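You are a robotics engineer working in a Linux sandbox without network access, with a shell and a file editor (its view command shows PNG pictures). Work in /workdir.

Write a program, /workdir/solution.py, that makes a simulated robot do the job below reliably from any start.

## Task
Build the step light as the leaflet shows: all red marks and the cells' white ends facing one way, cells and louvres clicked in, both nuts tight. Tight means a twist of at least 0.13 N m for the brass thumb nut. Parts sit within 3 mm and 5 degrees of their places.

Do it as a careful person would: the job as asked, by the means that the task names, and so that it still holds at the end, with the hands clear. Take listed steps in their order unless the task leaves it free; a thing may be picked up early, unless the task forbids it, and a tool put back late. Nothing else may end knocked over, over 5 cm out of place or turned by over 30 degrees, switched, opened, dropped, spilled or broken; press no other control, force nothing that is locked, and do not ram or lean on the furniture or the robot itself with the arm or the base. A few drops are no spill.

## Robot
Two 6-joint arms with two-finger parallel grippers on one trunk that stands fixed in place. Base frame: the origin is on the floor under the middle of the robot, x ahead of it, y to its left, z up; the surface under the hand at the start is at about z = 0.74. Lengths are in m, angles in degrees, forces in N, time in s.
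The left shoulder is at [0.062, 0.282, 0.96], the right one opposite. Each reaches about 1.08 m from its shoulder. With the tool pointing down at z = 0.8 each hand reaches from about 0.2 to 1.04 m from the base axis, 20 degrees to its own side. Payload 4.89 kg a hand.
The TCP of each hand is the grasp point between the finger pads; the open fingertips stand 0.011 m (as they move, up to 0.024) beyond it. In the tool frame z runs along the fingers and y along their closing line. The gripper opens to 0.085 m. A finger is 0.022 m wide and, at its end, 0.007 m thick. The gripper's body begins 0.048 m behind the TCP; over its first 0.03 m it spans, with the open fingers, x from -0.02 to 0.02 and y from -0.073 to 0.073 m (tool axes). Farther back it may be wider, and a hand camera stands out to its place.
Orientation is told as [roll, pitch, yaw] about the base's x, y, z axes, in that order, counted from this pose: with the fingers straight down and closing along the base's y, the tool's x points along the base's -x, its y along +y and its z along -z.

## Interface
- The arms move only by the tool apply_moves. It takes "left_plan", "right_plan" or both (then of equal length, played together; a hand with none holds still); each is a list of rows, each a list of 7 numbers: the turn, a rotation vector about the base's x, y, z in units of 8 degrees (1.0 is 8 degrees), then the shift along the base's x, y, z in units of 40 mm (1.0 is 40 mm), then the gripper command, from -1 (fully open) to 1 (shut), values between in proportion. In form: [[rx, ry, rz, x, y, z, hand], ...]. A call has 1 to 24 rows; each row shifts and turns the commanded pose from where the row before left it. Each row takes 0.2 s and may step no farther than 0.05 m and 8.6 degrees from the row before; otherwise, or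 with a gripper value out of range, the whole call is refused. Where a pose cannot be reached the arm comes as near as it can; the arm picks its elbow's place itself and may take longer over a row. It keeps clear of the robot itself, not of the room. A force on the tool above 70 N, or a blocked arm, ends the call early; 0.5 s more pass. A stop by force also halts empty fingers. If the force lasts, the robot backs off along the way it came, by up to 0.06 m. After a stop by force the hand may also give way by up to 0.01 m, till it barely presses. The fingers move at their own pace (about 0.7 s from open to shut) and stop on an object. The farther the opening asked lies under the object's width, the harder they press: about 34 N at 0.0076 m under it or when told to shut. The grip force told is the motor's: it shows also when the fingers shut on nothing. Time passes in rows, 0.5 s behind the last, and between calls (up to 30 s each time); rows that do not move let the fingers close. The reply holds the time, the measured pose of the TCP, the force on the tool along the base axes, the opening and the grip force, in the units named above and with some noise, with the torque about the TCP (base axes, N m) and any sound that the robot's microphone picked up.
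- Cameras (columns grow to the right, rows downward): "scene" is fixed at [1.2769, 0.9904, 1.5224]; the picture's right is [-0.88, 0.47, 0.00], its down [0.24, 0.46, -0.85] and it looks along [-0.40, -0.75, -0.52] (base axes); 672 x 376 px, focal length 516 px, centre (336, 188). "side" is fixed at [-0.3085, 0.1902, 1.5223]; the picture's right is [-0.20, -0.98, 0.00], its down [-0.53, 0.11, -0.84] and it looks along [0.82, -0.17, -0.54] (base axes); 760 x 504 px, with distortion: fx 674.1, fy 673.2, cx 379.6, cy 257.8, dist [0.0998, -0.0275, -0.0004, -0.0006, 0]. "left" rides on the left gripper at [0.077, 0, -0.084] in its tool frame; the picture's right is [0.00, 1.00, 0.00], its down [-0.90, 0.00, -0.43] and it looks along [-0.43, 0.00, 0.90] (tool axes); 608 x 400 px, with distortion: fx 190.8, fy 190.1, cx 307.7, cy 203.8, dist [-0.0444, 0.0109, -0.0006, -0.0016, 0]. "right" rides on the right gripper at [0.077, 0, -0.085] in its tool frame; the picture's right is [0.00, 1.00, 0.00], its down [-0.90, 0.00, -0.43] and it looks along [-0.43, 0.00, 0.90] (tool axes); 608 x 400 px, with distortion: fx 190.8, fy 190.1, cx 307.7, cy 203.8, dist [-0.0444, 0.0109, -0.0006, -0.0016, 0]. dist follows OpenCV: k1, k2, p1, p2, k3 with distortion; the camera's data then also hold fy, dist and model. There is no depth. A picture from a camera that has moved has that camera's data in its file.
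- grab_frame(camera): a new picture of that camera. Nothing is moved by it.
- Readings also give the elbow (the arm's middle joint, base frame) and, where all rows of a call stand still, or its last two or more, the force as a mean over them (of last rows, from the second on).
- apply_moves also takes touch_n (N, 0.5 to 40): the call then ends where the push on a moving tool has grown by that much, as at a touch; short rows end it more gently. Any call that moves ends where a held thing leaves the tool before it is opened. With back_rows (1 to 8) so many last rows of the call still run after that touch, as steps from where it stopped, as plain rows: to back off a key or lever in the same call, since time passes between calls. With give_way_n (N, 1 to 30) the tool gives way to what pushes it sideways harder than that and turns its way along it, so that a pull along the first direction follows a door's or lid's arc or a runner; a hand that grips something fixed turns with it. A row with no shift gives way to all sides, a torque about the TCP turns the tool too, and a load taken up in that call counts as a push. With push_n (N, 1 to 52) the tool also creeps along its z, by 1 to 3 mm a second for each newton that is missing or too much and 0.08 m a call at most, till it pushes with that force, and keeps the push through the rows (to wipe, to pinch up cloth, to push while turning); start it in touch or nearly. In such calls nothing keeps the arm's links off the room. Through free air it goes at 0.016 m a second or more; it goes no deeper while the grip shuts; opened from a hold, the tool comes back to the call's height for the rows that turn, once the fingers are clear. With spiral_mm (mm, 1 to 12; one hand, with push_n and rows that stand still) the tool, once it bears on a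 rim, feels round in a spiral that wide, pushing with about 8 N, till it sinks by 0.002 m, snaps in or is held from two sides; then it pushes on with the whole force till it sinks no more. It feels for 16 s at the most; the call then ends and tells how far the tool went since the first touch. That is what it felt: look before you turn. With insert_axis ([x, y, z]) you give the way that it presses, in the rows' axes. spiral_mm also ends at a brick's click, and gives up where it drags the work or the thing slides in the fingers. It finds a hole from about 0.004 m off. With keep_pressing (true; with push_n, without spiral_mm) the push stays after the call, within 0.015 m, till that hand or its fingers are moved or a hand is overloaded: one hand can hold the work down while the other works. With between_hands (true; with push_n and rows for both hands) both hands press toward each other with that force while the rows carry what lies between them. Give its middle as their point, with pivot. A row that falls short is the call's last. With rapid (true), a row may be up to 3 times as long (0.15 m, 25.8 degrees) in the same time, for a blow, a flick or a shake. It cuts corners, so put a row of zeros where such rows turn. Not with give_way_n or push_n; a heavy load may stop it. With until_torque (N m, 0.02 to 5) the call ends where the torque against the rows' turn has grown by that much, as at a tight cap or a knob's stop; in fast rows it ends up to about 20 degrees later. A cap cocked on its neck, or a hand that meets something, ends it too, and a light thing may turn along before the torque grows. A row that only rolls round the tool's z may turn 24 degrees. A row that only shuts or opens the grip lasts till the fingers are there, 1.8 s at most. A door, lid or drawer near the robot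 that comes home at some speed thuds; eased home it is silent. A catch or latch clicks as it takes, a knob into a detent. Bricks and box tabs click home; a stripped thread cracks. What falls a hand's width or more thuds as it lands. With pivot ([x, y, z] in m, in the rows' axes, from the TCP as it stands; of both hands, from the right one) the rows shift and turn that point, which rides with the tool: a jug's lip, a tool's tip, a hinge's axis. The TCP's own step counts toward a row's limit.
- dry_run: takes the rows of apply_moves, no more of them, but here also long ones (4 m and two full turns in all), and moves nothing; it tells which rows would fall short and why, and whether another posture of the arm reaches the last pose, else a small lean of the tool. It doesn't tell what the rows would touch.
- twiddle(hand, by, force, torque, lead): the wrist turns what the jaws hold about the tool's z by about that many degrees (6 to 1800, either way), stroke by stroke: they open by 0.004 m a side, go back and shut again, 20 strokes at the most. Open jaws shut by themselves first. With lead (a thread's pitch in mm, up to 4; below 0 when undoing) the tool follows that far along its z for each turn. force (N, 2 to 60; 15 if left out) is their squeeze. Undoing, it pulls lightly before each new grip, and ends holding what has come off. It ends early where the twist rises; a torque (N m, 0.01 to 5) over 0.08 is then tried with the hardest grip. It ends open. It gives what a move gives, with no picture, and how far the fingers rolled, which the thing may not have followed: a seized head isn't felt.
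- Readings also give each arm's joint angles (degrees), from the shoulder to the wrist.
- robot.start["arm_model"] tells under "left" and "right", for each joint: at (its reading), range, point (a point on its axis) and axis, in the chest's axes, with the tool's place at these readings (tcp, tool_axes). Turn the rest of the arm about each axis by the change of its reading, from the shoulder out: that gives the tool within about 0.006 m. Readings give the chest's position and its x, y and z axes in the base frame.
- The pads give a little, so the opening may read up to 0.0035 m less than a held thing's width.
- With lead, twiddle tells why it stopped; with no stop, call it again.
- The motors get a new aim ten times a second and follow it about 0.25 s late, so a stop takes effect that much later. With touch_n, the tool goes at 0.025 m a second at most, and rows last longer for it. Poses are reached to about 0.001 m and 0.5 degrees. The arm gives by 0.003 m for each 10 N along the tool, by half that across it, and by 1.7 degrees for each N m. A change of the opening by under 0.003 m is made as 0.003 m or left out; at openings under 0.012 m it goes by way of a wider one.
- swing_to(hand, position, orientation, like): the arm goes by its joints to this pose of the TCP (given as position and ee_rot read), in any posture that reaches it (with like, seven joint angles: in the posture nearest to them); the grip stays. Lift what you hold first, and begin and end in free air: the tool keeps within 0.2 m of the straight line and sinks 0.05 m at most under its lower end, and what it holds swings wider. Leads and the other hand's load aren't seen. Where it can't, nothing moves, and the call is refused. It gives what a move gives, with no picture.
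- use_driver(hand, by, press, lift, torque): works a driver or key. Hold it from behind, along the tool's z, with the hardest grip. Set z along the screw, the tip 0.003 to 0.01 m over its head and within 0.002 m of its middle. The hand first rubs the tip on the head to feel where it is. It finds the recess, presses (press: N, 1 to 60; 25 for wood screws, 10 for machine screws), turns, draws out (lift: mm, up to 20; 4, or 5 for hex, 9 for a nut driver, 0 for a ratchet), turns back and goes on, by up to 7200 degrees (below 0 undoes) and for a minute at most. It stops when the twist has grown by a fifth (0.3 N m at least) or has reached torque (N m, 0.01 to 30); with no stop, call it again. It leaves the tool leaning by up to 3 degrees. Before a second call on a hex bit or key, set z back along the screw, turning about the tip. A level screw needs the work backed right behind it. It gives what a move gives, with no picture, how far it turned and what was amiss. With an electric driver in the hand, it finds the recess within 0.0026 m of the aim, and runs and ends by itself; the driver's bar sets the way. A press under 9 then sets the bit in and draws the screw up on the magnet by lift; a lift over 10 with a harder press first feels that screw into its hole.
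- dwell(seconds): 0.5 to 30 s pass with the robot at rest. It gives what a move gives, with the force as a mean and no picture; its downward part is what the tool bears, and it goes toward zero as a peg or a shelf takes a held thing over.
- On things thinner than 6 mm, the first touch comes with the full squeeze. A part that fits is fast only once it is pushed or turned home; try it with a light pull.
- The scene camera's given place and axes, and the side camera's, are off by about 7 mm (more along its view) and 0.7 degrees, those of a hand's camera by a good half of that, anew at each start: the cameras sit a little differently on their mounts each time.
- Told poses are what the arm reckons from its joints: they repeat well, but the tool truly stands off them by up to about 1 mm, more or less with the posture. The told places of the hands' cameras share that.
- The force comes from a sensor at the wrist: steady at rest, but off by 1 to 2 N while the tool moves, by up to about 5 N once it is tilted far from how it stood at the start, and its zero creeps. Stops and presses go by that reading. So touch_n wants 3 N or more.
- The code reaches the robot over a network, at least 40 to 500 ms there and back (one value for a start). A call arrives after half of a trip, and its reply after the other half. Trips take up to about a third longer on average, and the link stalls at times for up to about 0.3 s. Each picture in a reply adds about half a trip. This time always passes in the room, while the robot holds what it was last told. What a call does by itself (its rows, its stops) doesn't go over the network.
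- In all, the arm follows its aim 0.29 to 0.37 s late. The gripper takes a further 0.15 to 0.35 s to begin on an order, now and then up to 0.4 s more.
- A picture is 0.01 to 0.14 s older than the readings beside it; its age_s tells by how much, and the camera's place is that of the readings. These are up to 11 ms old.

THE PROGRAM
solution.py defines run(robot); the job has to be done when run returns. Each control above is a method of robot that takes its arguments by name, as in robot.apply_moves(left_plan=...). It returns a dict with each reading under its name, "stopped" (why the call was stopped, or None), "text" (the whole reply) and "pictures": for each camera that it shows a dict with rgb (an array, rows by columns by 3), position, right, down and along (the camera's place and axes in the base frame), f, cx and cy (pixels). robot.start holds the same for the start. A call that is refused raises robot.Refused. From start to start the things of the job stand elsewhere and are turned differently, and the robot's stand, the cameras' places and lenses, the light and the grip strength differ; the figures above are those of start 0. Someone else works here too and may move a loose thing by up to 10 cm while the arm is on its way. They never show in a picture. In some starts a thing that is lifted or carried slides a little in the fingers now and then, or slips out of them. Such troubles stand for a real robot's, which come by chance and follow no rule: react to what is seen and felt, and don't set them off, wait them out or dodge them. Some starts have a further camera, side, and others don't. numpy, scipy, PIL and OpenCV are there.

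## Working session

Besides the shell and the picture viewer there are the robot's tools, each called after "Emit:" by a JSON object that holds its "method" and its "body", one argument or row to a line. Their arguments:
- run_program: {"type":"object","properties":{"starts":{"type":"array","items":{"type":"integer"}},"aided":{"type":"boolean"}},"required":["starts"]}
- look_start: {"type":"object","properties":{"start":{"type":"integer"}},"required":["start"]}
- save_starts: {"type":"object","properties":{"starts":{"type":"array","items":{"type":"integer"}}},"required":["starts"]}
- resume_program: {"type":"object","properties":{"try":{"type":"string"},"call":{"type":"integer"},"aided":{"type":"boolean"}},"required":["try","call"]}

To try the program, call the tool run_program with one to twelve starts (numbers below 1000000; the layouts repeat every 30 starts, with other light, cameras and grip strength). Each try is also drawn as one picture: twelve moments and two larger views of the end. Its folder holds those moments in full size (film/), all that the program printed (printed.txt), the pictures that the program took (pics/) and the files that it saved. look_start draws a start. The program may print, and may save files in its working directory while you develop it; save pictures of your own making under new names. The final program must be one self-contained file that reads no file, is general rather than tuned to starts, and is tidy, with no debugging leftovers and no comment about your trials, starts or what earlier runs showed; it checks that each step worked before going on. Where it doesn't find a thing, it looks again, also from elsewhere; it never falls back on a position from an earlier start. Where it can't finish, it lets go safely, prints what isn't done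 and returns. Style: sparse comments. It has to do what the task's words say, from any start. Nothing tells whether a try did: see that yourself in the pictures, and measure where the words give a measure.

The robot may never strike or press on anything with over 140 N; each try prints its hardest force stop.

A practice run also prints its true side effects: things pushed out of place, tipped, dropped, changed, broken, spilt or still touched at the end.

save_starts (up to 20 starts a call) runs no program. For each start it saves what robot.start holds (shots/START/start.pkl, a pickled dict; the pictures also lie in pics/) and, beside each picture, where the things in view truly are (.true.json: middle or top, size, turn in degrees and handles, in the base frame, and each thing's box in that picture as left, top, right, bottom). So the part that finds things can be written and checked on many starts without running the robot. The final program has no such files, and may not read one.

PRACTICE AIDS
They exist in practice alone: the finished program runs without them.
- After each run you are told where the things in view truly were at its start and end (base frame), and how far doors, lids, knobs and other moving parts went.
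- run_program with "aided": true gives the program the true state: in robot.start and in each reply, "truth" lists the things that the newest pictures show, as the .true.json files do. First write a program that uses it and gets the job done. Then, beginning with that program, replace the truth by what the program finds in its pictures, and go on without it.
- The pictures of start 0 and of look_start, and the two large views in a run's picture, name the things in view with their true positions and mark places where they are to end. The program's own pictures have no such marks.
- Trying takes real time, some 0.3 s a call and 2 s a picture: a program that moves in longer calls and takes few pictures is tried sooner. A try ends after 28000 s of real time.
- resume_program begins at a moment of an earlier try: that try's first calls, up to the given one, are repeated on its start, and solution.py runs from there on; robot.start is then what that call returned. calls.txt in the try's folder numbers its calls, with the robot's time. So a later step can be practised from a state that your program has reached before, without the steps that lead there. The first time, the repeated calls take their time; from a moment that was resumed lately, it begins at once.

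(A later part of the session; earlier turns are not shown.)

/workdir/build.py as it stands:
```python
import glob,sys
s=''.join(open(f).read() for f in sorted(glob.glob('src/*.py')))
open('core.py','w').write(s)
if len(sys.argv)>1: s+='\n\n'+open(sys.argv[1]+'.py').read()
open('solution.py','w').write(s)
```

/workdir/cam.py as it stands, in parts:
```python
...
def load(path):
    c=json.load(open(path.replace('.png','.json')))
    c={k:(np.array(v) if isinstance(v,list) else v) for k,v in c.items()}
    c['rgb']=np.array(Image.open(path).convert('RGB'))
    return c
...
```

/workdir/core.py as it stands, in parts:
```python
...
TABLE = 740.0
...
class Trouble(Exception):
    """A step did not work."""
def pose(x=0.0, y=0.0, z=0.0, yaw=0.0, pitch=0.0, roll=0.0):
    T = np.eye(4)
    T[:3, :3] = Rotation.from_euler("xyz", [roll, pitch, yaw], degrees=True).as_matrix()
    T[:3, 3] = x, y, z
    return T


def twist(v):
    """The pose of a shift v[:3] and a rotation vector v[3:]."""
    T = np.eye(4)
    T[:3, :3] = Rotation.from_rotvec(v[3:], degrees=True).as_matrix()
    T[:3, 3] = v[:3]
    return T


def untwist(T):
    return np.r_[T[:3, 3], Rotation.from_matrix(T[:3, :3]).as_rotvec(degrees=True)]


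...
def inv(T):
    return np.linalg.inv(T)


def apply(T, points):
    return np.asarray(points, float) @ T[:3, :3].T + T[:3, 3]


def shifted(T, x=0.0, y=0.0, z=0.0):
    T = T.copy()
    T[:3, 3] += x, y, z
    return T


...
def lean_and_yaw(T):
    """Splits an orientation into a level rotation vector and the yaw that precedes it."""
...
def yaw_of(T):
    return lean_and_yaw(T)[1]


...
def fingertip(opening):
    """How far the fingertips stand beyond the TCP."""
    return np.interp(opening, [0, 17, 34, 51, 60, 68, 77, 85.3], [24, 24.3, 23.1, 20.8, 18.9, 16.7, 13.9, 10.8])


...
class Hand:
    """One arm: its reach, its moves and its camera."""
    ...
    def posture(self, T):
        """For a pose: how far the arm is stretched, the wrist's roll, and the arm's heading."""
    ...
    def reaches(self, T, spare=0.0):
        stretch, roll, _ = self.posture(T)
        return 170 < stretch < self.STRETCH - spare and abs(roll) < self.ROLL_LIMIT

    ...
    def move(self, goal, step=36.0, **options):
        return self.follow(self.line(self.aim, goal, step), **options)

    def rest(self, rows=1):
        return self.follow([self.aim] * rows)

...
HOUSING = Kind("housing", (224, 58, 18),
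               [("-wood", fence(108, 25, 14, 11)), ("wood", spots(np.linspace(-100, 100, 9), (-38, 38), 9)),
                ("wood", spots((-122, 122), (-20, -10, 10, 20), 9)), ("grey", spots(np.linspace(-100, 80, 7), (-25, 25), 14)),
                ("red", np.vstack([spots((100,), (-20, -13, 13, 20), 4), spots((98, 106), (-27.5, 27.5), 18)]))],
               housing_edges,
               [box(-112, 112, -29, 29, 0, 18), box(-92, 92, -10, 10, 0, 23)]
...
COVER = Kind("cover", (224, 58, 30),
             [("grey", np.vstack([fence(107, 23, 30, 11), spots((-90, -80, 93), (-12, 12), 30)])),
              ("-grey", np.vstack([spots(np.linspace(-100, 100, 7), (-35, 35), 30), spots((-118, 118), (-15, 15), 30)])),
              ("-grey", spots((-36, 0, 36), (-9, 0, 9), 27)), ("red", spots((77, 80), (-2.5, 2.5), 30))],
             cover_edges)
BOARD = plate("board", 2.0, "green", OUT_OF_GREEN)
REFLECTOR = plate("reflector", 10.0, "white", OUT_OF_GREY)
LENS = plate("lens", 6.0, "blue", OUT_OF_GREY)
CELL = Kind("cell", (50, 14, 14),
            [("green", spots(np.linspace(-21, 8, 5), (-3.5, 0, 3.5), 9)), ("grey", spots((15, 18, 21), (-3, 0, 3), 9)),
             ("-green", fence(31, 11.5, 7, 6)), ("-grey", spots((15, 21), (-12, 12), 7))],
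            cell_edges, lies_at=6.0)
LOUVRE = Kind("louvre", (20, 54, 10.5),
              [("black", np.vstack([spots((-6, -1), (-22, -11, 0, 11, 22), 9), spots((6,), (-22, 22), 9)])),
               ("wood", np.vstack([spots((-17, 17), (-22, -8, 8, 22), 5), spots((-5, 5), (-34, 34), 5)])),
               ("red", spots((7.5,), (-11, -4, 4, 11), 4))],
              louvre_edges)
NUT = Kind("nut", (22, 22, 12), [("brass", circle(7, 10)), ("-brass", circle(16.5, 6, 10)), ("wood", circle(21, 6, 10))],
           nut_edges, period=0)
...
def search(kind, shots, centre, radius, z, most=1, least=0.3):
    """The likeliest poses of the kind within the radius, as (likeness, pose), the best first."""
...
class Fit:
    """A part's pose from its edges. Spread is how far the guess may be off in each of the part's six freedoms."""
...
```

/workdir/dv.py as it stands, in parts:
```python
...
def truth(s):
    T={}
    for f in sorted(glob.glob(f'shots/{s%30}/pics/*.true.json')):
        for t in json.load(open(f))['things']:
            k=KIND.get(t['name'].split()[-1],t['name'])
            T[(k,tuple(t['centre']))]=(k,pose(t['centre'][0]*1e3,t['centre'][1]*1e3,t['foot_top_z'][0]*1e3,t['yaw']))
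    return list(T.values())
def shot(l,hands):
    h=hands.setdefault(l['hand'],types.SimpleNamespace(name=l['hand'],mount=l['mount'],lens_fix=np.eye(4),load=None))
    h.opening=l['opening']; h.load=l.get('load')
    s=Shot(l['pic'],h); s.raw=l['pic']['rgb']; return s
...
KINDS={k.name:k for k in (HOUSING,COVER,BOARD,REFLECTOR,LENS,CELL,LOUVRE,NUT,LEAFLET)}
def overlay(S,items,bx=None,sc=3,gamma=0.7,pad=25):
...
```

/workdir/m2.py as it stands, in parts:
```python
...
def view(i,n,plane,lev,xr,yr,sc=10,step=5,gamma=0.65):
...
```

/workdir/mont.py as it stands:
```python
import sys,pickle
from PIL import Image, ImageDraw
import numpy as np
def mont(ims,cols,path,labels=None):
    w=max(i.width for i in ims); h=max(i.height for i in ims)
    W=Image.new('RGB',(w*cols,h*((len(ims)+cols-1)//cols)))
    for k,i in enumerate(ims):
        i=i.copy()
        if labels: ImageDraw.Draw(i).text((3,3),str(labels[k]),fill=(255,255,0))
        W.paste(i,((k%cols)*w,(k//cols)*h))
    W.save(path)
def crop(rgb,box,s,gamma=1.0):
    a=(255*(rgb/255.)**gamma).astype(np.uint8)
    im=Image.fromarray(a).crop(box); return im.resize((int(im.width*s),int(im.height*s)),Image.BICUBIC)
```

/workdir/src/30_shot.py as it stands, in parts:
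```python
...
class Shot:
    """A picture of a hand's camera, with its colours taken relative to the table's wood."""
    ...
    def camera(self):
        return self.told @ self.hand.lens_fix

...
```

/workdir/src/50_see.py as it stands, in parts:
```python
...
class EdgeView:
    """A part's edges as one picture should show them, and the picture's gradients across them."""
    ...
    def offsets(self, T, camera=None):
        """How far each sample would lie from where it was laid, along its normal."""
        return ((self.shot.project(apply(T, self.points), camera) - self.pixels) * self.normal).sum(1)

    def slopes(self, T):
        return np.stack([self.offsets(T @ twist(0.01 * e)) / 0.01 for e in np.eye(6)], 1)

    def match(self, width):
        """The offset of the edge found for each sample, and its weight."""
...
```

View /workdir/start0/pics/000_side.png

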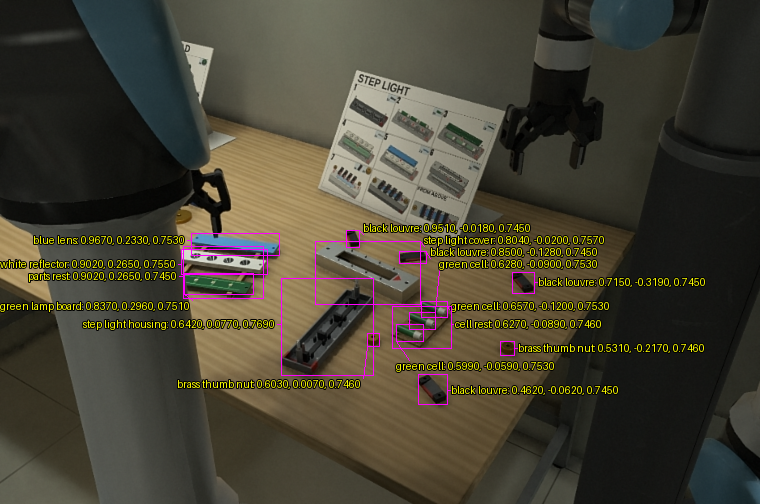

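```bash
cd /workdir && cat > t3.py <<'E'
from dv import *
class R: pass
import pickle
for s in range(30):
    TR=truth(s)
    d={}
    for k,T in TR: d.setdefault(k,[]).append(T)
    def r(T):
        return "%d/%d"%(np.hypot(T[0,3]-60,T[1,3]-420),np.hypot(T[0,3]-60,T[1,3]+420))
    def p(T): return "(%d,%d,%d)"%(T[0,3],T[1,3],yaw_of(T))
    if s==0: print(list(d))
    print(s,'H',p(d['housing'][0]),r(d['housing'][0]),'cov',r(d['cover'][0]),'b',p(d['board'][0]),'lens',r(d['lens'][0]),'cell',r(d['cell'][0]),'lou',' '.join(r(T) for T in d['louvre']),'nut',' '.join(r(T) for T in d['nut']))
E
python3 t3.py
```

```text
['housing', 'board', 'reflector', 'lens', 'cover', 'cell', 'nut', 'louvre', 'cell rest', 'parts rest']
0 H (642,77,141) 675/765 cov 864/844 b (837,296,-116) lens 926/1117 cell 721/648 lou 992/977 961/842 987/662 627/538 nut 792/512 682/690
1 H (742,170,79) 726/901 cov 880/910 b (888,455,-172) lens 853/1119 cell 626/658 lou 757/686 787/567 656/523 949/832 nut 602/728 614/525
2 H (705,201,-147) 681/895 cov 901/894 b (1002,310,-160) lens 1019/1155 cell 675/672 lou 522/532 746/863 704/561 856/707 nut 938/764 643/601
3 H (686,151,-43) 681/847 cov 859/854 b (906,312,-130) lens 977/1151 cell 647/713 lou 835/981 811/531 976/927 949/672 nut 560/680 753/602
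4 H (717,140,143) 714/863 cov 979/880 b (871,298,-144) lens 926/1078 cell 670/728 lou 926/605 794/635 838/833 917/720 nut 814/768 814/559
5 H (660,134,-171) 664/816 cov 872/827 b (946,289,-140) lens 1007/1146 cell 709/657 lou 522/681 968/738 871/651 907/546 nut 849/698 755/530
6 H (855,9,-23) 894/903 cov 660/728 b (904,324,-166) lens 909/1067 cell 834/689 lou 910/816 849/525 634/511 892/610 nut 718/623 740/692
7 H (733,181,-133) 714/902 cov 973/893 b (919,239,-133) lens 1002/1114 cell 723/649 lou 834/559 697/551 949/671 642/664 nut 842/809 955/735
8 H (670,101,-175) 688/802 cov 920/893 b (863,358,-136) lens 918/1126 cell 750/665 lou 560/660 882/622 951/765 611/500 nut 958/567 794/505
9 H (693,179,-61) 677/871 cov 851/844 b (888,379,-109) lens 967/1220 cell 676/660 lou 808/557 876/694 472/638 595/542 nut 603/770 882/566
10 H (761,251,-147) 721/970 cov 746/801 b (916,109,-101) lens 1053/1115 cell 753/712 lou 912/851 864/535 874/607 545/620 nut 689/456 963/825
11 H (635,204,-77) 614/848 cov 861/904 b (965,375,-173) lens 941/1130 cell 713/691 lou 817/574 976/648 914/695 880/770 nut 695/602 505/704
12 H (684,-70,133) 793/715 cov 946/632 b (911,-265,-160) lens 1218/901 cell 792/453 lou 571/515 871/307 692/400 632/610 nut 925/717 992/583
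13 H (734,251,4) 694/951 cov 816/941 b (952,370,-128) lens 1015/1226 cell 648/755 lou 920/1017 959/980 728/585 967/780 nut 734/686 587/763
14 H (761,191,-37) 737/929 cov 896/935 b (948,300,-119) lens 1030/1201 cell 713/727 lou 901/759 674/819 917/681 713/641 nut 702/559 835/716
15 H (700,116,61) 708/834 cov 915/867 b (926,149,-121) lens 1047/1105 cell 839/682 lou 970/654 849/602 967/817 666/643 nut 788/649 901/628
16 H (714,152,-51) 706/868 cov 885/884 b (875,292,-106) lens 967/1165 cell 685/680 lou 981/947 873/745 929/576 898/652 nut 752/772 822/613
17 H (648,128,-86) 656/803 cov 912/896 b (855,341,-156) lens 878/1059 cell 793/650 lou 685/660 813/758 730/571 629/629 nut 961/623 712/481
18 H (698,86,-126) 720/814 cov 975/901 b (862,280,-125) lens 946/1108 cell 665/642 lou 816/802 822/673 889/611 770/531 nut 862/746 652/543
19 H (748,35,52) 788/824 cov 907/894 b (849,314,-112) lens 936/1147 cell 759/655 lou 808/521 965/701 988/823 1041/717 nut 716/877 897/723
20 H (712,30,-43) 759/792 cov 1031/982 b (889,292,-113) lens 978/1163 cell 704/697 lou 875/680 798/877 823/598 647/574 nut 1051/790 1023/735
21 H (692,273,-53) 648/937 cov 991/1107 b (886,453,-170) lens 857/1121 cell 724/687 lou 790/899 601/609 571/842 679/802 nut 536/651 611/680
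22 H (527,37,73) 603/653 cov 795/854 b (946,296,-145) lens 998/1138 cell 749/629 lou 887/596 899/830 787/506 941/786 nut 727/506 876/886
23 H (746,44,-139) 782/828 cov 938/885 b (915,331,-141) lens 966/1140 cell 850/709 lou 686/543 885/533 934/648 731/655 nut 765/599 699/756
24 H (534,121,39) 560/719 cov 875/874 b (863,320,-109) lens 949/1164 cell 761/652 lou 928/635 1015/1054 947/765 724/808 nut 967/876 633/566
25 H (731,145,-35) 725/877 cov 872/857 b (853,277,-109) lens 949/1134 cell 646/761 lou 957/825 1034/698 816/587 939/621 nut 747/686 760/506
26 H (746,161,-156) 733/898 cov 982/874 b (952,301,-144) lens 1003/1148 cell 675/730 lou 834/864 883/782 816/577 916/608 nut 1019/718 731/656
27 H (708,197,-119) 685/894 cov 898/889 b (944,261,-143) lens 1009/1125 cell 751/686 lou 889/714 674/562 919/619 628/707 nut 813/884 512/587
28 H (788,215,-92) 756/966 cov 997/1016 b (960,353,-124) lens 1030/1233 cell 763/765 lou 669/746 664/672 933/770 940/862 nut 882/687 1036/774
29 H (695,86,-61) 717/811 cov 983/959 b (886,274,-119) lens 975/1138 cell 837/705 lou 1044/844 1007/703 548/653 895/544 nut 871/611 1015/646
```

```bash
cd /workdir && python3 -c "
import json
for t in json.load(open('shots/0/pics/'+[f for f in sorted(__import__('os').listdir('shots/0/pics')) if f.endswith('side.true.json')][0]))['things']: print(t)
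" | cut -c1-330; ls runs | tail -20; cat base.py | head -60
```

```text
{'name': 'step light housing', 'centre': [0.642, 0.077, 0.769], 'size': [0.224, 0.058, 0.058], 'yaw': 141.0, 'tilt': 0, 'foot_top_z': [0.74, 0.798], 'box': [281, 278, 373, 375]}
{'name': 'green lamp board', 'centre': [0.837, 0.296, 0.751], 'size': [0.186, 0.036, 0.003], 'yaw': -116.0, 'tilt': 0, 'foot_top_z': [0.75, 0.753], 'box': [184, 273, 253, 294]}
{'name': 'white reflector', 'centre': [0.902, 0.265, 0.755], 'size': [0.186, 0.036, 0.01], 'yaw': -116.0, 'tilt': 0, 'foot_top_z': [0.75, 0.76], 'box': [181, 249, 267, 274]}
{'name': 'blue lens', 'centre': [0.967, 0.233, 0.753], 'size': [0.186, 0.036, 0.006], 'yaw': -116.0, 'tilt': 0, 'foot_top_z': [0.75, 0.756], 'box': [191, 233, 279, 255]}
{'name': 'step light cover', 'centre': [0.804, -0.02, 0.757], 'size': [0.224, 0.058, 0.035], 'yaw': -140.0, 'tilt': 0, 'foot_top_z': [0.74, 0.775], 'box': [315, 241, 420, 304]}
{'name': 'green cell', 'centre': [0.599, -0.059, 0.753], 'size': [0.05, 0.014, 0.014], 'yaw': -137.0, 'tilt': 8, 'foot_top_z': [0.745, 0.761], 'box': [396, 324, 423, 341]}
{'name': 'green cell', 'centre': [0.628, -0.09, 0.753], 'size': [0.05, 0.014, 0.014], 'yaw': -137.0, 'tilt': 8, 'foot_top_z': [0.745, 0.761], 'box': [409, 312, 435, 329]}
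{'name': 'green cell', 'centre': [0.657, -0.12, 0.753], 'size': [0.05, 0.014, 0.014], 'yaw': -137.0, 'tilt': 8, 'foot_top_z': [0.745, 0.761], 'box': [421, 301, 447, 317]}
{'name': 'brass thumb nut', 'centre': [0.531, -0.217, 0.746], 'size': [0.022, 0.022, 0.012], 'yaw': -178.0, 'tilt': 0, 'foot_top_z': [0.74, 0.752], 'box': [500, 341, 514, 355]}
{'name': 'brass thumb nut', 'centre': [0.603, 0.007, 0.746], 'size': [0.022, 0.022, 0.012], 'yaw': 33.0, 'tilt': 0, 'foot_top_z': [0.74, 0.752], 'box': [367, 333, 379, 346]}
{'name': 'black louvre', 'centre': [0.951, -0.018, 0.745], 'size': [0.02, 0.054, 0.011], 'yaw': 91.0, 'tilt': 0, 'foot_top_z': [0.74, 0.751], 'box': [346, 230, 359, 247]}
{'name': 'black louvre', 'centre': [0.85, -0.128, 0.745], 'size': [0.02, 0.054, 0.011], 'yaw': 179.0, 'tilt': 0, 'foot_top_z': [0.74, 0.751], 'box': [399, 251, 426, 263]}
{'name': 'black louvre', 'centre': [0.715, -0.319, 0.745], 'size': [0.02, 0.054, 0.011], 'yaw': 95.0, 'tilt': 0, 'foot_top_z': [0.74, 0.751], 'box': [512, 272, 534, 293]}
{'name': 'black louvre', 'centre': [0.462, -0.062, 0.745], 'size': [0.02, 0.054, 0.011], 'yaw': 107.0, 'tilt': 0, 'foot_top_z': [0.74, 0.751], 'box': [418, 374, 447, 404]}
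{'name': 'cell rest', 'centre': [0.627, -0.089, 0.746], 'size': [0.06, 0.11, 0.012], 'yaw': -137.0, 'tilt': 0, 'foot_top_z': [0.74, 0.752], 'box': [392, 306, 451, 348]}
{'name': 'parts rest', 'centre': [0.902, 0.265, 0.745], 'size': [0.13, 0.19, 0.01], 'yaw': -116.0, 'tilt': 0, 'foot_top_z': [0.74, 0.75], 'box': [183, 246, 263, 298]}
003_start0
004_start0
005_start0
006_start0
007_start1
007_start10
007_start11
007_start12
007_start2
007_start3
007_start4
007_start5
007_start6
007_start7
007_start8
007_start9
import numpy as np, pickle, time
from scipy.spatial.transform import Rotation as Rot
R0=np.diag([-1.,1,-1])
def rot(rpy): return Rot.from_euler('xyz',rpy,degrees=True).as_matrix()@R0
def ory(yaw,tilt=0,roll=0): return Rot.from_euler('xyz',[roll,tilt,yaw],degrees=True).as_matrix()@R0
class A:
    def __init__(s,robot):
        s.r=robot; s.last=robot.start; s.g={'left':-1,'right':-1}; s.log=[]
    def pose(s,h): return np.array(s.last[h+'_position']),rot(s.last[h+'_ee_rot'])
    def go(s,h,p,R,settle=2,**k):
        p0,Ra=s.pose(h)
        rv=Rot.from_matrix(R@Ra.T).as_rotvec(degrees=True); d=np.array(p)-p0
        n=int(max(1,np.ceil(np.linalg.norm(d)/0.04),np.ceil(np.linalg.norm(rv)/8)))
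        rows=[list(rv/n/8)+list(d/n/0.04)+[s.g[h]]]*n+[[0]*6+[s.g[h]]]*settle
        while rows:
            s.last=s.r.apply_moves(**{h+'_plan':rows[:24]},**k); rows=rows[24:]
            if s.last['stopped']: print('stopped',s.last['stopped']); break
        return s.last
    def snap(s,h,name):
        r=s.r.grab_frame(camera=h)
        s.log.append(dict(name=name,hand=h,pic=r['pictures'][h],read={k:v for k,v in s.last.items() if k not in('pictures',)}))
        print(len(s.log)-1,name,h,s.last.get(h+'_position'),s.last.get(h+'_ee_rot'))
        return r['pictures'][h]
    def view(s,h,name,target,yaw,tilt,dist,off=12):
        R=ory(yaw,tilt)
        a=np.radians(25.5-off)
        d=R@np.array([-np.sin(a),0,np.cos(a)])
        p=np.array(target)-d*dist-R@np.array([0.077,0,-0.084])
        s.go(h,p,R); return s.snap(h,name)
    def save(s): pickle.dump(s.log,open('log.pkl','wb'))
```

```bash
cd /workdir && cat >> dv.py <<'E'
def hands_of(s):
    r=types.SimpleNamespace(start=pickle.load(open(f'shots/{s}/start.pkl','rb')))
    return {n:Hand(r,n) for n in('left','right')}
def close_ups():
    H=hands_of(0); S=[]
    for l in pickle.load(open('runs/004_start0/log.pkl','rb')):
        s=Shot(l['pic'],H[l['hand']]); s.raw=l['pic']['rgb']; S.append(s)
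    return S
def brief(T): return np.round(np.r_[T[:3,3],yaw_of(T),lean_and_yaw(T)[0][:2]],2)
np.set_printoptions(suppress=True,linewidth=200,precision=2)
E
cat > t4.py <<'E'
from dv import *
import time
S=close_ups()
jobs=[(HOUSING,range(0,10),(642,77)),(COVER,range(10,14),(804,-20)),(BOARD,range(14,19),(837,296)),(REFLECTOR,range(14,19),(902,265)),(LENS,range(14,19),(967,233)),(CELL,range(19,23),(628,-90)),(LOUVRE,range(23,28),(715,-319)),(NUT,range(28,30),(531,-217))]
ims=[]
for kind,idx,c in jobs:
    print(kind.name)
    for i in idx:
        t=time.time()
        f=search(kind,[S[i]],c,20,TABLE+kind.lies_at,1,0.1)
        if not f: print('  none'); continue
        F=Fit(kind,f[0][1],[S[i]],[3,3,.01,.01,.01,4],sweep=[3,3,0,0,0,4])
        print('  ',i,round(float(f[0][0]),2),brief(f[0][1])[[0,1,3]],brief(F.pose)[[0,1,3]],round(F.support,2),F.count,F.error[[0,1,5]],round(time.time()-t,2),np.round(apply(inv(F.pose),S[i].camera[:3,3])))
        if kind in(CELL,LOUVRE,NUT): ims.append(overlay(S[i],[(kind,F.pose)],sc=4,pad=10))
mont(ims,4,'tmp/a.png')
E
python3 t4.py
```

```text
housing
   0 1.0 [641.55  78.2  142.17] [642.22  76.92 141.93] 0.9 160 [0.13 0.04 0.04] 0.08 [  2.  10. 190.]
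   1 0.99 [645.54  75.2  142.1 ] [643.28  76.55 141.93] 0.91 160 [0.14 0.04 0.04] 0.08 [ 63.   8. 182.]
   2 1.0 [639.38  79.56 142.17] [641.44  76.6  141.91] 0.87 160 [0.12 0.04 0.04] 0.07 [-58.  10. 180.]
   3 0.65 [642.76  77.77 140.78] [642.18  76.78 142.  ] 0.66 158 [0.16 0.08 0.06] 0.1 [  3.  76. 162.]
   4 0.63 [643.96  77.02 141.62] [642.12  78.15 142.04] 0.57 156 [0.13 0.1  0.07] 0.08 [ 72.  77. 138.]
   5 0.65 [639.43  78.9  141.78] [641.44  76.54 142.09] 0.65 155 [0.11 0.09 0.06] 0.08 [-66.  78. 137.]
   6 0.59 [643.57  75.84 142.02] [641.29  77.66 141.87] 0.99 144 [0.21 0.05 0.05] 0.08 [ 11.   0. 201.]
   7 0.66 [642.67  76.3  142.02] [642.24  77.27 141.86] 0.98 164 [0.1  0.05 0.05] 0.07 [133.  -2. 171.]
   8 1.0 [641.33  77.52 141.6 ] [641.97  78.44 141.93] 0.93 160 [0.13 0.04 0.04] 0.08 [ -1.  -9. 191.]
   9 0.71 [639.21  76.46 141.63] [642.14  77.93 141.98] 0.95 158 [0.14 0.04 0.04] 0.08 [  0. -76. 163.]
cover
   10 1.0 [ 802.86  -19.01 -139.52] [ 802.1   -18.95 -139.35] 0.88 202 [0.1  0.04 0.03] 0.08 [  0. -18. 179.]
   11 1.0 [ 802.34  -18.36 -139.44] [ 801.79  -18.33 -139.38] 0.9 202 [0.08 0.03 0.02] 0.08 [ 49.  -8. 161.]
   12 1.0 [ 802.76  -19.22 -139.18] [ 801.92  -19.15 -139.33] 0.89 202 [0.1  0.03 0.03] 0.08 [ -2. -76. 152.]
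   13 0.56 [ 804.65  -18.43 -139.46] [ 804.09  -19.19 -139.36] 0.87 137 [0.16 0.05 0.05] 0.07 [  9.  -1. 176.]
board
   14 0.97 [835.15 296.67  64.89] [835.5  298.06  64.92] 0.92 148 [0.11 0.03 0.03] 0.08 [ -2.   7. 129.]
   15 0.41 [836.5  295.72  64.4 ] [832.92 295.46  64.85] 0.9 71 [0.17 0.07 0.04] 0.07 [  3. -66. 136.]
   16 0.41 [836.6  295.67  64.45] [832.88 295.4   64.86] 0.93 71 [0.17 0.07 0.03] 0.07 [  3. -66. 136.]
   17 1.0 [835.26 296.56  64.9 ] [836.65 297.9   64.9 ] 0.83 152 [0.12 0.04 0.04] 0.08 [ -0.  73. 113.]
   18 0.7 [835.7  296.68  64.99] [835.55 297.73  64.99] 0.97 121 [0.3  0.05 0.06] 0.07 [-77. -72. 152.]
reflector
   14 0.87 [901.31 265.69  65.68] [900.68 264.49  64.96] 0.46 128 [0.15 0.09 0.09] 0.02 [  1.  80. 129.]
   15 0.72 [903.1  271.66  64.53] [900.55 266.66  64.92] 0.65 148 [0.11 0.04 0.04] 0.02 [  0.   7. 136.]
   16 0.72 [903.29 271.62  64.55] [900.5  266.52  64.93] 0.68 148 [0.11 0.04 0.04] 0.03 [  1.   7. 136.]
   17 0.63 [903.29 261.5   65.22] [902.39 266.74  65.09] 0.46 154 [0.2  0.19 0.13] 0.02 [  1. 145. 113.]
   18 0.7 [902.98 269.51  64.94] [901.26 266.02  64.85] 0.77 120 [0.29 0.06 0.08] 0.02 [-76.   1. 152.]
lens
   14 0.2 [974.13 254.2   62.01] [976.   253.21  64.87] 1.0 49 [3.   0.13 0.18] 0.02 [-21. 153. 129.]
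   15 0.94 [965.33 234.54  64.22] [967.44 235.93  64.73] 0.64 132 [0.14 0.07 0.08] 0.02 [ -0.  81. 136.]
   16 0.94 [965.32 234.48  64.19] [967.11 235.79  64.86] 0.62 132 [0.14 0.07 0.08] 0.02 [  0.  81. 136.]
   17 0.5 [959.17 237.72  67.23] [968.33 235.41  65.19] 0.95 134 [0.29 0.14 0.15] 0.02 [  2. 218. 113.]
   18 0.69 [967.9  237.46  64.77] [968.71 236.48  64.74] 0.97 123 [0.3  0.05 0.06] 0.02 [-78.  75. 152.]
cell
   19 1.0 [ 624.66  -90.57 -137.81] [ 625.82  -89.36 -136.03] 0.68 81 [0.08 0.06 0.25] 0.08 [  6.   2. 135.]
   20 1.0 [ 626.93  -86.1  -138.02] [ 628.09  -85.   -136.21] 0.72 81 [0.09 0.05 0.25] 0.08 [  3.  -3. 135.]
   21 1.0 [ 627.02  -86.04 -137.15] [ 627.85  -84.54 -136.  ] 0.66 81 [0.1  0.07 0.29] 0.07 [  2. -71. 103.]
   22 1.0 [ 626.87  -88.35 -137.45] [ 624.15  -91.01 -136.25] 0.61 81 [0.22 0.07 0.3 ] 0.07 [ 72.   1. 103.]
louvre
   23 0.86 [ 708.45 -315.52   94.91] [ 711.84 -316.79   95.72] 0.86 100 [0.05 0.05 0.13] 0.07 [ -1.   4. 125.]
   24 0.95 [ 713.45 -315.47   93.78] [ 710.77 -317.26   96.79] 0.59 114 [0.05 0.08 0.15] 0.07 [-1. 64. 79.]
   25 1.0 [ 716.91 -320.06   96.25] [ 714.22 -321.     95.85] 0.97 100 [0.04 0.05 0.11] 0.07 [ -4.  -1. 126.]
   26 0.99 [ 712.93 -321.92   94.97] [ 713.37 -321.73   95.38] 0.52 92 [0.08 0.07 0.2 ] 0.07 [-65.  -2.  79.]
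   27 1.0 [ 717.98 -320.28  100.26] [ 719.63 -320.56   95.02] 0.65 92 [0.07 0.11 0.19] 0.07 [ -15. -105.   79.]
nut
   28 1.0 [ 527.79 -214.57    0.  ] [ 528.81 -214.55   -0.  ] 0.98 58 [0.06 0.06 4.  ] 0.06 [ -5.  -1. 126.]
   29 0.99 [ 529.76 -214.35    0.  ] [ 527.8  -214.59    0.01] 0.74 74 [0.1  0.05 4.  ] 0.06 [-64.  -3.  80.]
```

View /workdir/tmp/a.png

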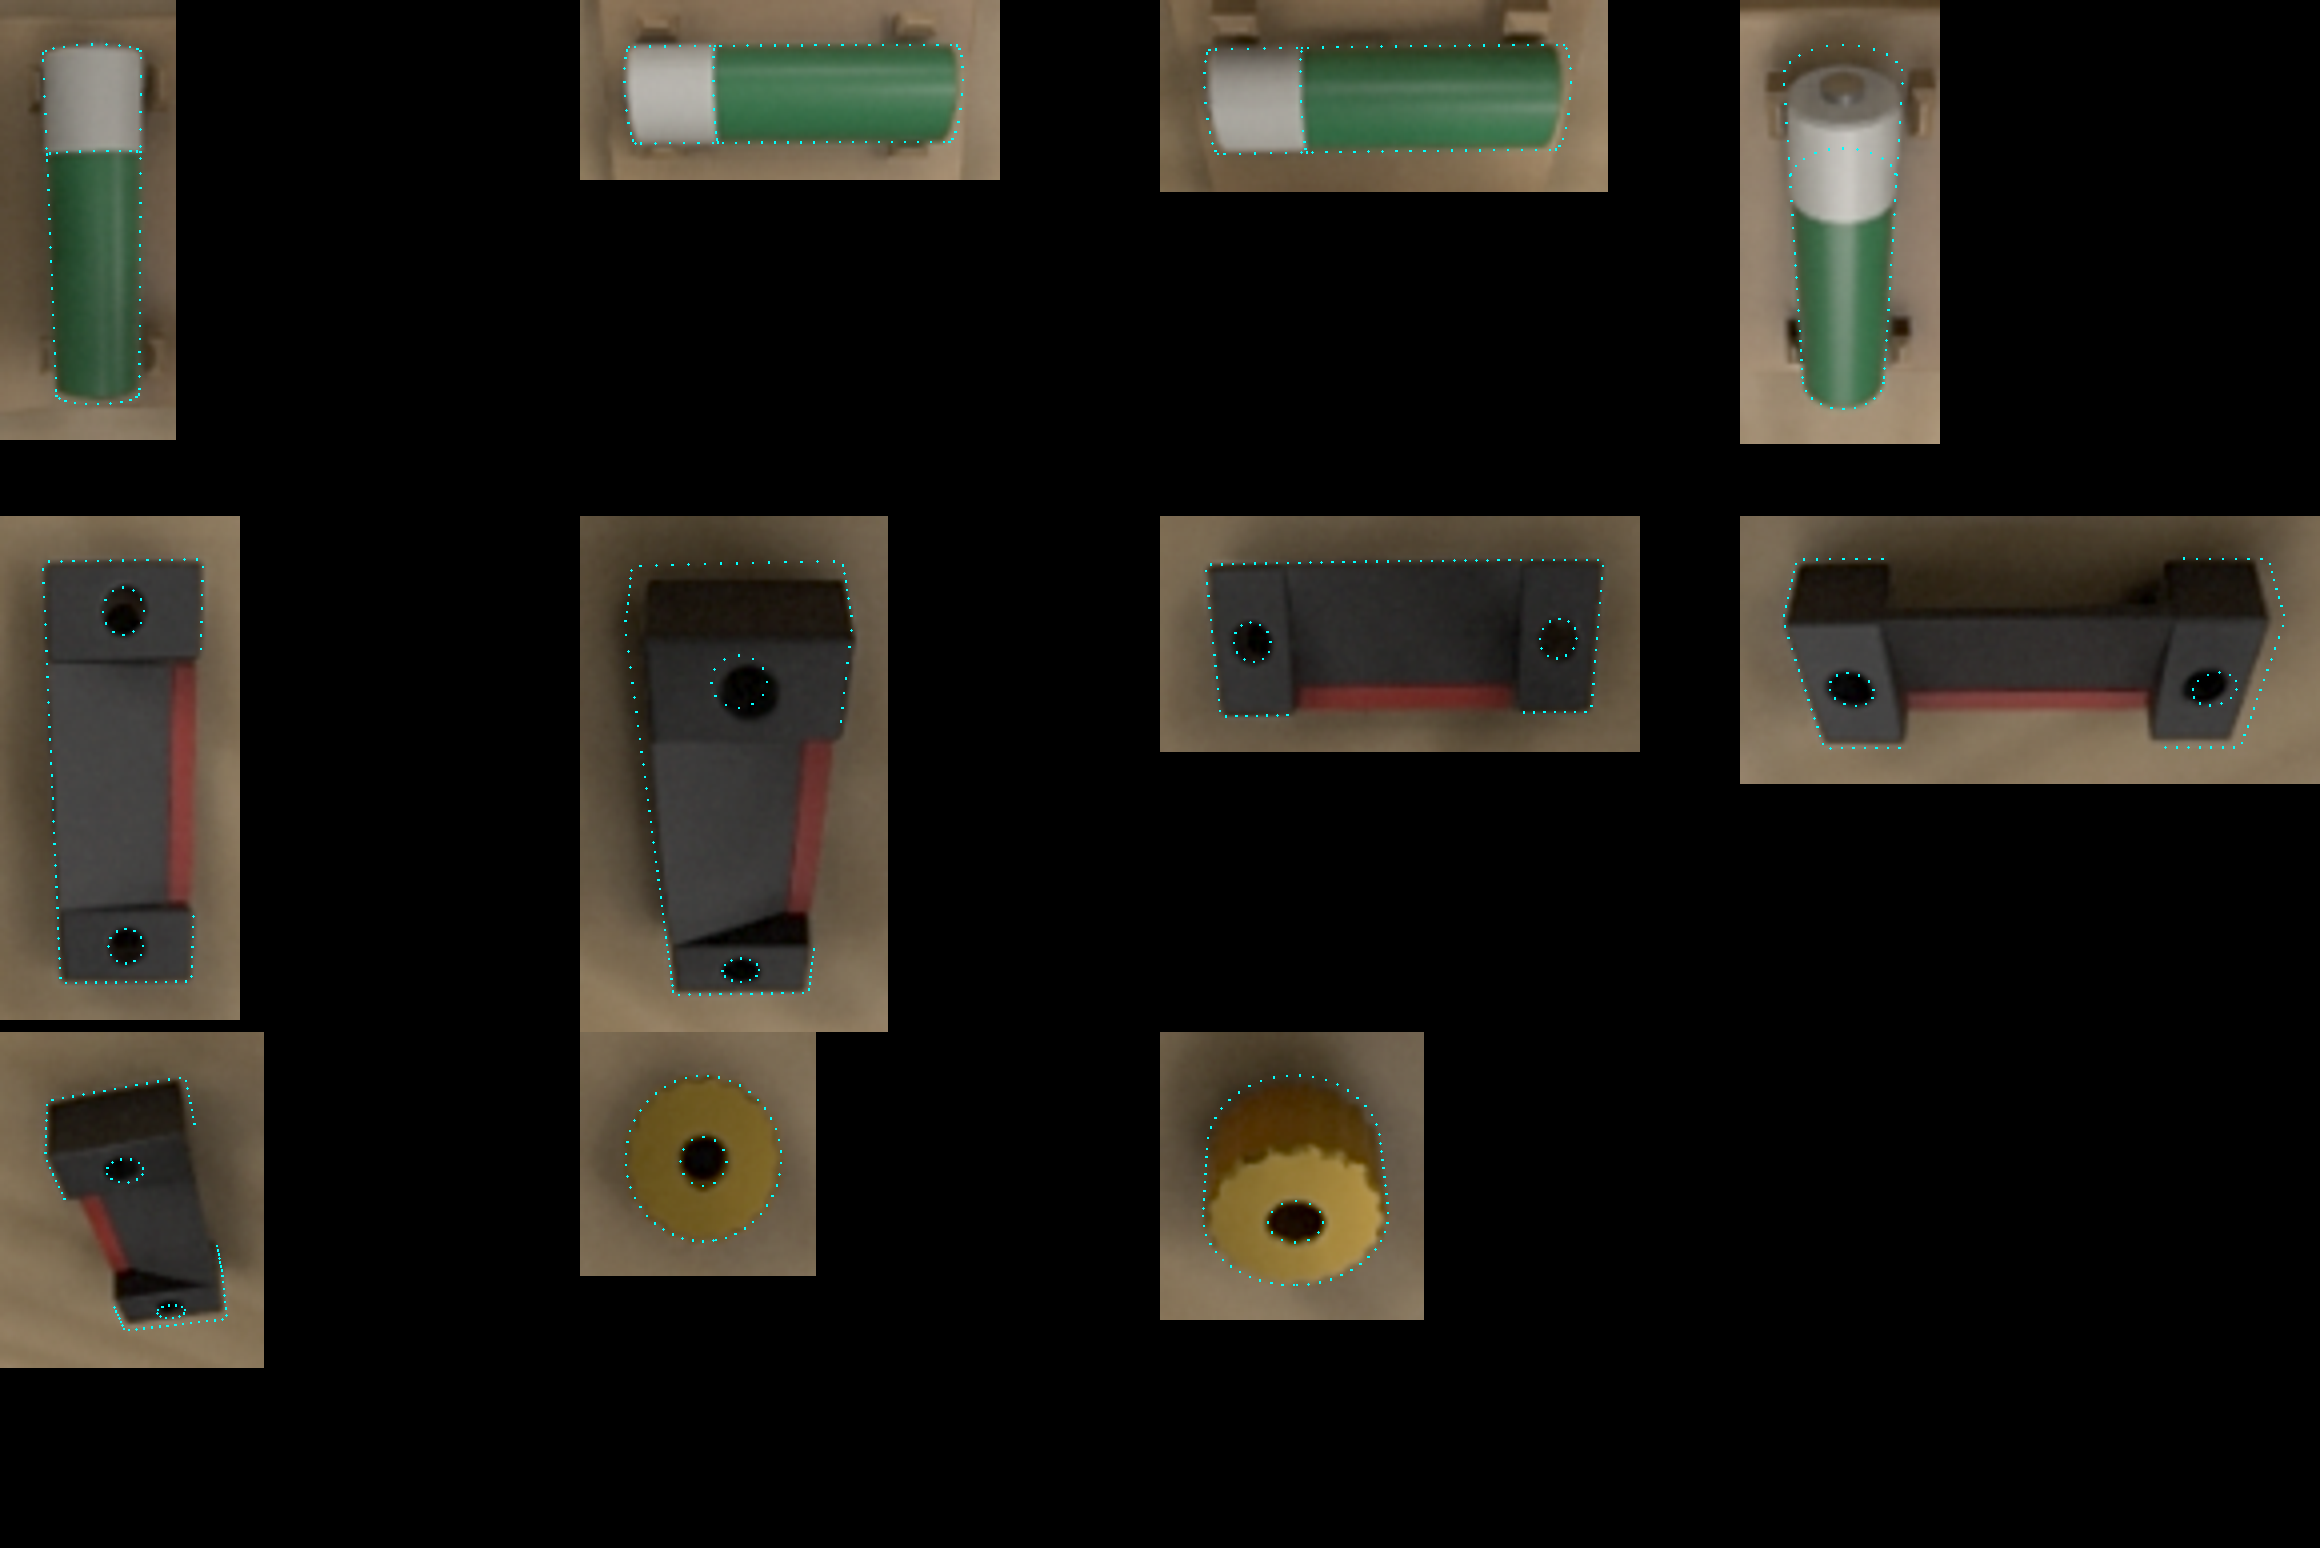

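```bash
cd /workdir && cat >> src/50_see.py <<'E'


ON_TABLE = (3.0, 3.0, 0.01, 0.01, 0.01, 4.0)


def calibrate(hand, kind, guess, shots, solids=()):
    """Finds how the hand's camera truly sits, from pictures of one part lying flat. Returns the part's pose."""
    T, fringe = guess, 0.0
    stiffness = np.diag(1 / np.array([30, 30, 0.01, 0.01, 0.01, 30, 4, 4, 4, 0.6, 0.6, 0.6, 0.15]) ** 2)
    loose = (4.0, 4.0, 4.0, 0.6, 0.6, 4.0)
    seen = [Fit(kind, T, [shot], loose, solids, sweep=(6, 6, 4, 0, 0, 2)) for shot in shots]
    targets = [(view, view.offsets(fit.pose)) for fit in seen if fit.support > 0.5 for view in fit.views]
    if len(targets) < 4:
        raise Trouble(f"the {hand.name} camera does not show the {kind.name} well")
    for width in (None, None, 1.2, 1.0, 0.8, 0.8):
        if width:
            views = [v for v in (EdgeView(kind, T, shot, solids, 3) for shot in shots) if v.count]
            offset, strength = np.hstack([v.match(width) for v in views])
        else:
            views = [view for view, _ in targets]
            offset = np.hstack([found - view.offsets(T) for view, found in targets])
            strength = np.ones(len(offset))
        slopes = np.vstack([np.c_[v.slopes(T), v.camera_slopes(T), np.ones(v.count)] for v in views])
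        state = np.r_[untwist(inv(guess) @ T), untwist(hand.lens_fix), 0.0]
        change = np.r_[np.zeros(12), fringe]
        for _ in range(6):
            miss = offset - slopes @ change
            weight = strength / (1 + (miss / (0.45 * (width or 3))) ** 2) / 0.5 ** 2
            normal = slopes.T @ (slopes * weight[:, None]) + stiffness
            change = np.linalg.solve(normal, slopes.T @ (weight * offset) - stiffness @ state)
        T, hand.lens_fix, fringe = T @ twist(change[:6]), hand.lens_fix @ twist(change[6:12]), change[12]
    if np.mean((abs(miss) < 0.8) * np.sqrt(strength)) < 0.6:
        hand.lens_fix = np.eye(4)
        raise Trouble(f"the {hand.name} camera's pictures of the {kind.name} do not agree")
    hand.calibrated = True
    return T
E
python3 - <<'E'
s=open('/workdir/src/50_see.py').read()
s=s.replace('''        return np.stack([self.offsets(T @ twist(0.01 * e)) / 0.01 for e in np.eye(6)], 1)
''','''        return np.stack([(self.offsets(T @ twist(0.01 * e)) - self.offsets(T)) / 0.01 for e in np.eye(6)], 1)

    def camera_slopes(self, T):
        return np.stack([(self.offsets(T, self.shot.camera @ twist(0.01 * e)) - self.offsets(T)) / 0.01 for e in np.eye(6)], 1)
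''')
open('/workdir/src/50_see.py','w').write(s)
E
python3 build.py; cat > t4.py <<'E'
from dv import *
import time
S=close_ups(); h=S[0].hand
for idx in (range(10),(0,3,6,7,8,9),(1,2,6,7,9),(0,4,5,8,9)):
    h.lens_fix=np.eye(4); t=time.time()
    T=calibrate(h,HOUSING,pose(644,75,740,141),[S[i] for i in idx])
    print(brief(T),untwist(h.lens_fix),time.time()-t)
h.lens_fix=np.eye(4); T=calibrate(h,HOUSING,pose(644,75,740,141),S[:10])
jobs=[(HOUSING,range(0,10),(642,77)),(COVER,range(10,14),(804,-20)),(BOARD,range(14,19),(837,296)),(REFLECTOR,range(14,19),(902,265)),(LENS,range(15,19),(967,233))]
for kind,idx,c in jobs:
    print(kind.name)
    for i in idx:
        S[i].plan_view=None
        f=search(kind,[S[i]],c,20,TABLE+kind.lies_at,1,0.1)
        F=Fit(kind,f[0][1],[S[i]],[3,3,.01,.01,.01,4],sweep=[5,5,0,0,0,4])
        print('  ',i,round(float(f[0][0]),2),brief(F.pose)[[0,1,3]],round(F.support,2),F.count)
E
python3 t4.py
```

```text
[641.67  77.87 740.   141.43   0.     0.  ] [ 0.22  0.01  1.36  0.   -0.13  0.49] 0.6915948390960693
[641.68  77.92 740.   141.63  -0.     0.  ] [ 0.24 -0.02  1.25 -0.   -0.06  0.29] 0.3781273365020752
[641.67  77.6  740.   141.4    0.     0.  ] [-0.16 -0.36  1.35 -0.06 -0.08  0.55] 0.2782881259918213
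[641.69  77.9  740.   141.45  -0.     0.  ] [ 0.3  -0.63  1.13 -0.19 -0.16  0.46] 0.3830122947692871
housing
   0 1.0 [641.74  77.96 141.44] 0.97 160
   1 1.0 [641.88  77.67 141.43] 0.98 160
   2 1.0 [641.61  77.78 141.4 ] 0.94 160
   3 0.72 [641.5   78.11 141.43] 0.7 158
   4 0.76 [641.8   78.05 141.37] 0.62 153
   5 0.73 [641.71  78.05 141.46] 0.62 155
   6 0.59 [641.54  77.97 141.4 ] 0.99 142
   7 0.72 [641.81  77.68 141.46] 0.96 164
   8 1.0 [641.69  77.98 141.44] 1.0 160
   9 0.71 [641.85  77.33 141.44] 0.99 158
cover
   10 0.99 [ 803.47  -18.42 -139.84] 0.96 202
   11 0.99 [ 803.18  -18.48 -139.87] 0.99 202
   12 1.0 [ 803.67  -18.58 -139.89] 0.96 202
   13 0.55 [ 803.7   -18.98 -139.87] 0.89 137
board
   14 0.97 [835.32 296.38  64.42] 0.92 148
   15 0.41 [834.63 296.8   64.44] 0.88 71
   16 0.41 [834.59 296.74  64.42] 0.89 71
   17 1.0 [836.45 295.9   64.27] 0.84 152
   18 0.69 [835.81 298.74  64.57] 0.97 120
reflector
   14 0.88 [900.97 265.87  64.27] 0.56 128
   15 1.0 [900.77 265.96  64.4 ] 0.74 148
   16 1.0 [900.73 265.85  64.45] 0.76 148
   17 0.85 [901.75 265.93  64.26] 0.56 154
   18 0.7 [900.96 266.36  64.44] 0.79 118
lens
   15 0.94 [966.25 234.85  64.42] 0.7 135
   16 0.94 [966.28 234.84  64.35] 0.67 135
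   17 0.54 [967.48 234.52  64.21] 0.99 134
   18 0.69 [967.19 236.19  64.22] 0.84 122
```

```bash
cd /workdir && cat > devlog.py <<'E'
import pickle,types,time as _time
class Spy:
    """Development proxy: logs calls and keeps pictures."""
    def __init__(s,robot):
        s.r=robot; s.start=robot.start; s.Refused=robot.Refused; s.n=0; s.f=open('trace.txt','w'); s.shots=[]; s.truth=robot.start.get('truth')
    def say(s,*a):
        print(f'[{s.n}]',*a,file=s.f,flush=True)
    def __getattr__(s,name):
        def call(**k):
            s.n+=1
            r=getattr(s.r,name)(**k)
            if r.get('truth') is not None: s.truth=r['truth']
            if name!='grab_frame':
                h=k.get('hand') or ('left' if 'left_plan' in k else 'right')
                o={a:b for a,b in k.items() if not a.endswith('plan')}
                rows=len(k.get(h+'_plan',[]))
                extra=[l for l in r['text'].split('\n') if l.strip() and not l.startswith(('clock','left_','right_','chest'))]
                g=lambda key:r.get(h+'_'+key)
                s.say(name[:5],h[0],rows,o or '',f"t={r.get('clock')}",np.round(1000*np.array(g('position')),1),g('ee_rot'),'F',g('mean force') or g('ft_force'),'M',g('torque'),'w',round(1000*g('gripper_width'),1),g('gripper_force'),' | '.join(extra))
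            else: s.say('frame',k['camera'],'#',len(s.shots))
            return r
        return call
_look=Hand.look
def look(self):
    r=self.robot.grab_frame(camera=self.name)['pictures'][self.name]
    load=self.load and (self.load.kind.name,self.load.in_hand.copy())
    pic=dict(r); pic['rgb']=cv2.imencode('.png',r['rgb'])[1]
    self.robot.shots.append(dict(hand=self.name,pic=pic,opening=self.opening,mount=self.mount,fix=self.lens_fix.copy(),load=load,call=self.robot.n,aim=self.aim.copy(),truth=self.robot.truth))
    return Shot(r,self)
Hand.look=look
np.set_printoptions(suppress=True,linewidth=200,precision=2)
def brief(T): return np.round(np.r_[T[:3,3],yaw_of(T),lean_and_yaw(T)[0][:2]],2)
def spied(job):
    def run(robot):
        s=Spy(robot)
        try: job(s)
        finally: pickle.dump(s.shots,open('log.pkl','wb'))
    return run
E
cat > build.py <<'E'
import glob,sys
s=''.join(open(f).read() for f in sorted(glob.glob('src/*.py')))
open('core.py','w').write(s)
for n in sys.argv[1:]: s+='\n\n'+open(n+'.py').read()
open('solution.py','w').write(s)
E
cat >> dv.py <<'E'
def logged(run):
    out=[]
    for l in pickle.load(open(glob.glob(f'runs/*{run}*/log.pkl')[0],'rb')):
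        l['pic']['rgb']=cv2.imdecode(l['pic']['rgb'],1)
        load=l['load'] and types.SimpleNamespace(kind=KINDS[l['load'][0]],in_hand=l['load'][1])
        h=types.SimpleNamespace(name=l['hand'],mount=l['mount'],lens_fix=l['fix'],load=load,opening=l['opening'])
        s=Shot(l['pic'],h); s.raw=l['pic']['rgb']; s.info=l; s.load=load; out.append(s)
    return out
E
cat > x1.py <<'E'
def job(r):
    L=Hand(r,'left'); R=Hand(r,'right')
    R.move(pose(340,-470,1100))
    def fix_yaw(h,T):
        return min((T,T@pose(yaw=180)),key=lambda U:abs(h.posture(U)[1]))
    def calib(h,T):
        sh=[]; G=fix_yaw(h,T)
        for x,y,z,yaw,pitch,roll in ((77,0,100,0,0,0),(30,60,90,0,0,0),(10,-50,70,0,-20,0),(0,70,100,90,0,0),(0,-70,100,-90,0,0),(60,0,170,0,0,0)):
            U=G@pose(x,y,z,yaw,pitch,roll)
            if not h.reaches(U): continue
            h.move(U); h.rest(2); sh.append(h.look())
        T=calibrate(h,HOUSING,T,sh); r.say('calib',brief(T),untwist(h.lens_fix)); return T
    H=calib(L,pose(642,77,740,141))
    def see(h,kind,T,up=100):
        G=fix_yaw(h,T); h.move(shifted(h.aim,z=max(0,880-h.aim[2,3]))); h.move(G@pose(40,0,up)); h.rest(2); s=h.look()
        f=search(kind,[s],T[:2,3],15,T[2,3],1,.1); F=Fit(kind,f[0][1],[s],ON_TABLE,sweep=[3,3,0,0,0,4])
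        r.say('see',kind.name,f[0][0],brief(F.pose),F.support); return F.pose
    def pick(h,kind,T,wide,width,tipz):
        G=fix_yaw(h,T)@pose(z=tipz+fingertip(width))
        h.asked=wide; h.move(shifted(G,z=50)); h.move(shifted(G,z=8)); h.move(G,touch_n=6)
        h.asked=0; h.rest(); h.rest(2)
        h.move(shifted(G,z=110)); h.rest(3)
        return inv(G)@T
    def put(h,kind,T,inh,above,press,wide):
        G=T@inv(inh)
        h.move(shifted(G,z=max(h.aim[2,3]-G[2,3],above+30))); h.move(shifted(G,z=above+15)@pose(y=50)); h.rest(2); h.look()
        h.move(shifted(G,z=above+15)); h.move(shifted(G,z=above)); h.rest(3); h.look()
        for k in range(5):
            st=h.move(shifted(G,z=-3),step=3,touch_n=press[min(k,len(press)-1)]); h.rest(3)
            r.say('part z',(h.at@inh)[2,3]-740)
            if k>=len(press)-1: break
        h.look()
        h.asked=wide; h.rest(); h.move(shifted(h.aim,z=80)); h.rest(2); h.look()
    for c,bay,press in (((599,-59),-57,(4,10,20,30)),((628,-90),0,(30,30)),((657,-120),57,(30,))):
        T=see(L,CELL,pose(*c,746,-136))
        inh=pick(L,CELL,T,28,14,2.5)
        put(L,CELL,H@pose(bay,0,3),inh,25,press,22)
    H=see(L,HOUSING,H)
    for kind,c,z,tip in ((BOARD,(836,296),22,-3),(REFLECTOR,(901,266),24,1)):
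        T=see(L,kind,pose(*c,750,64.4))
        inh=pick(L,kind,T,52,36,tip)
        goal=min((H@pose(z=z),H@pose(z=z,yaw=180)),key=lambda U:abs(L.posture(U@inv(inh))[1]))
        put(L,kind,goal,inh,48-z,(4,10),44)
        H=see(L,HOUSING,H)
run=spied(job)
E
python3 build.py devlog x1
```

```text
(no output)
```

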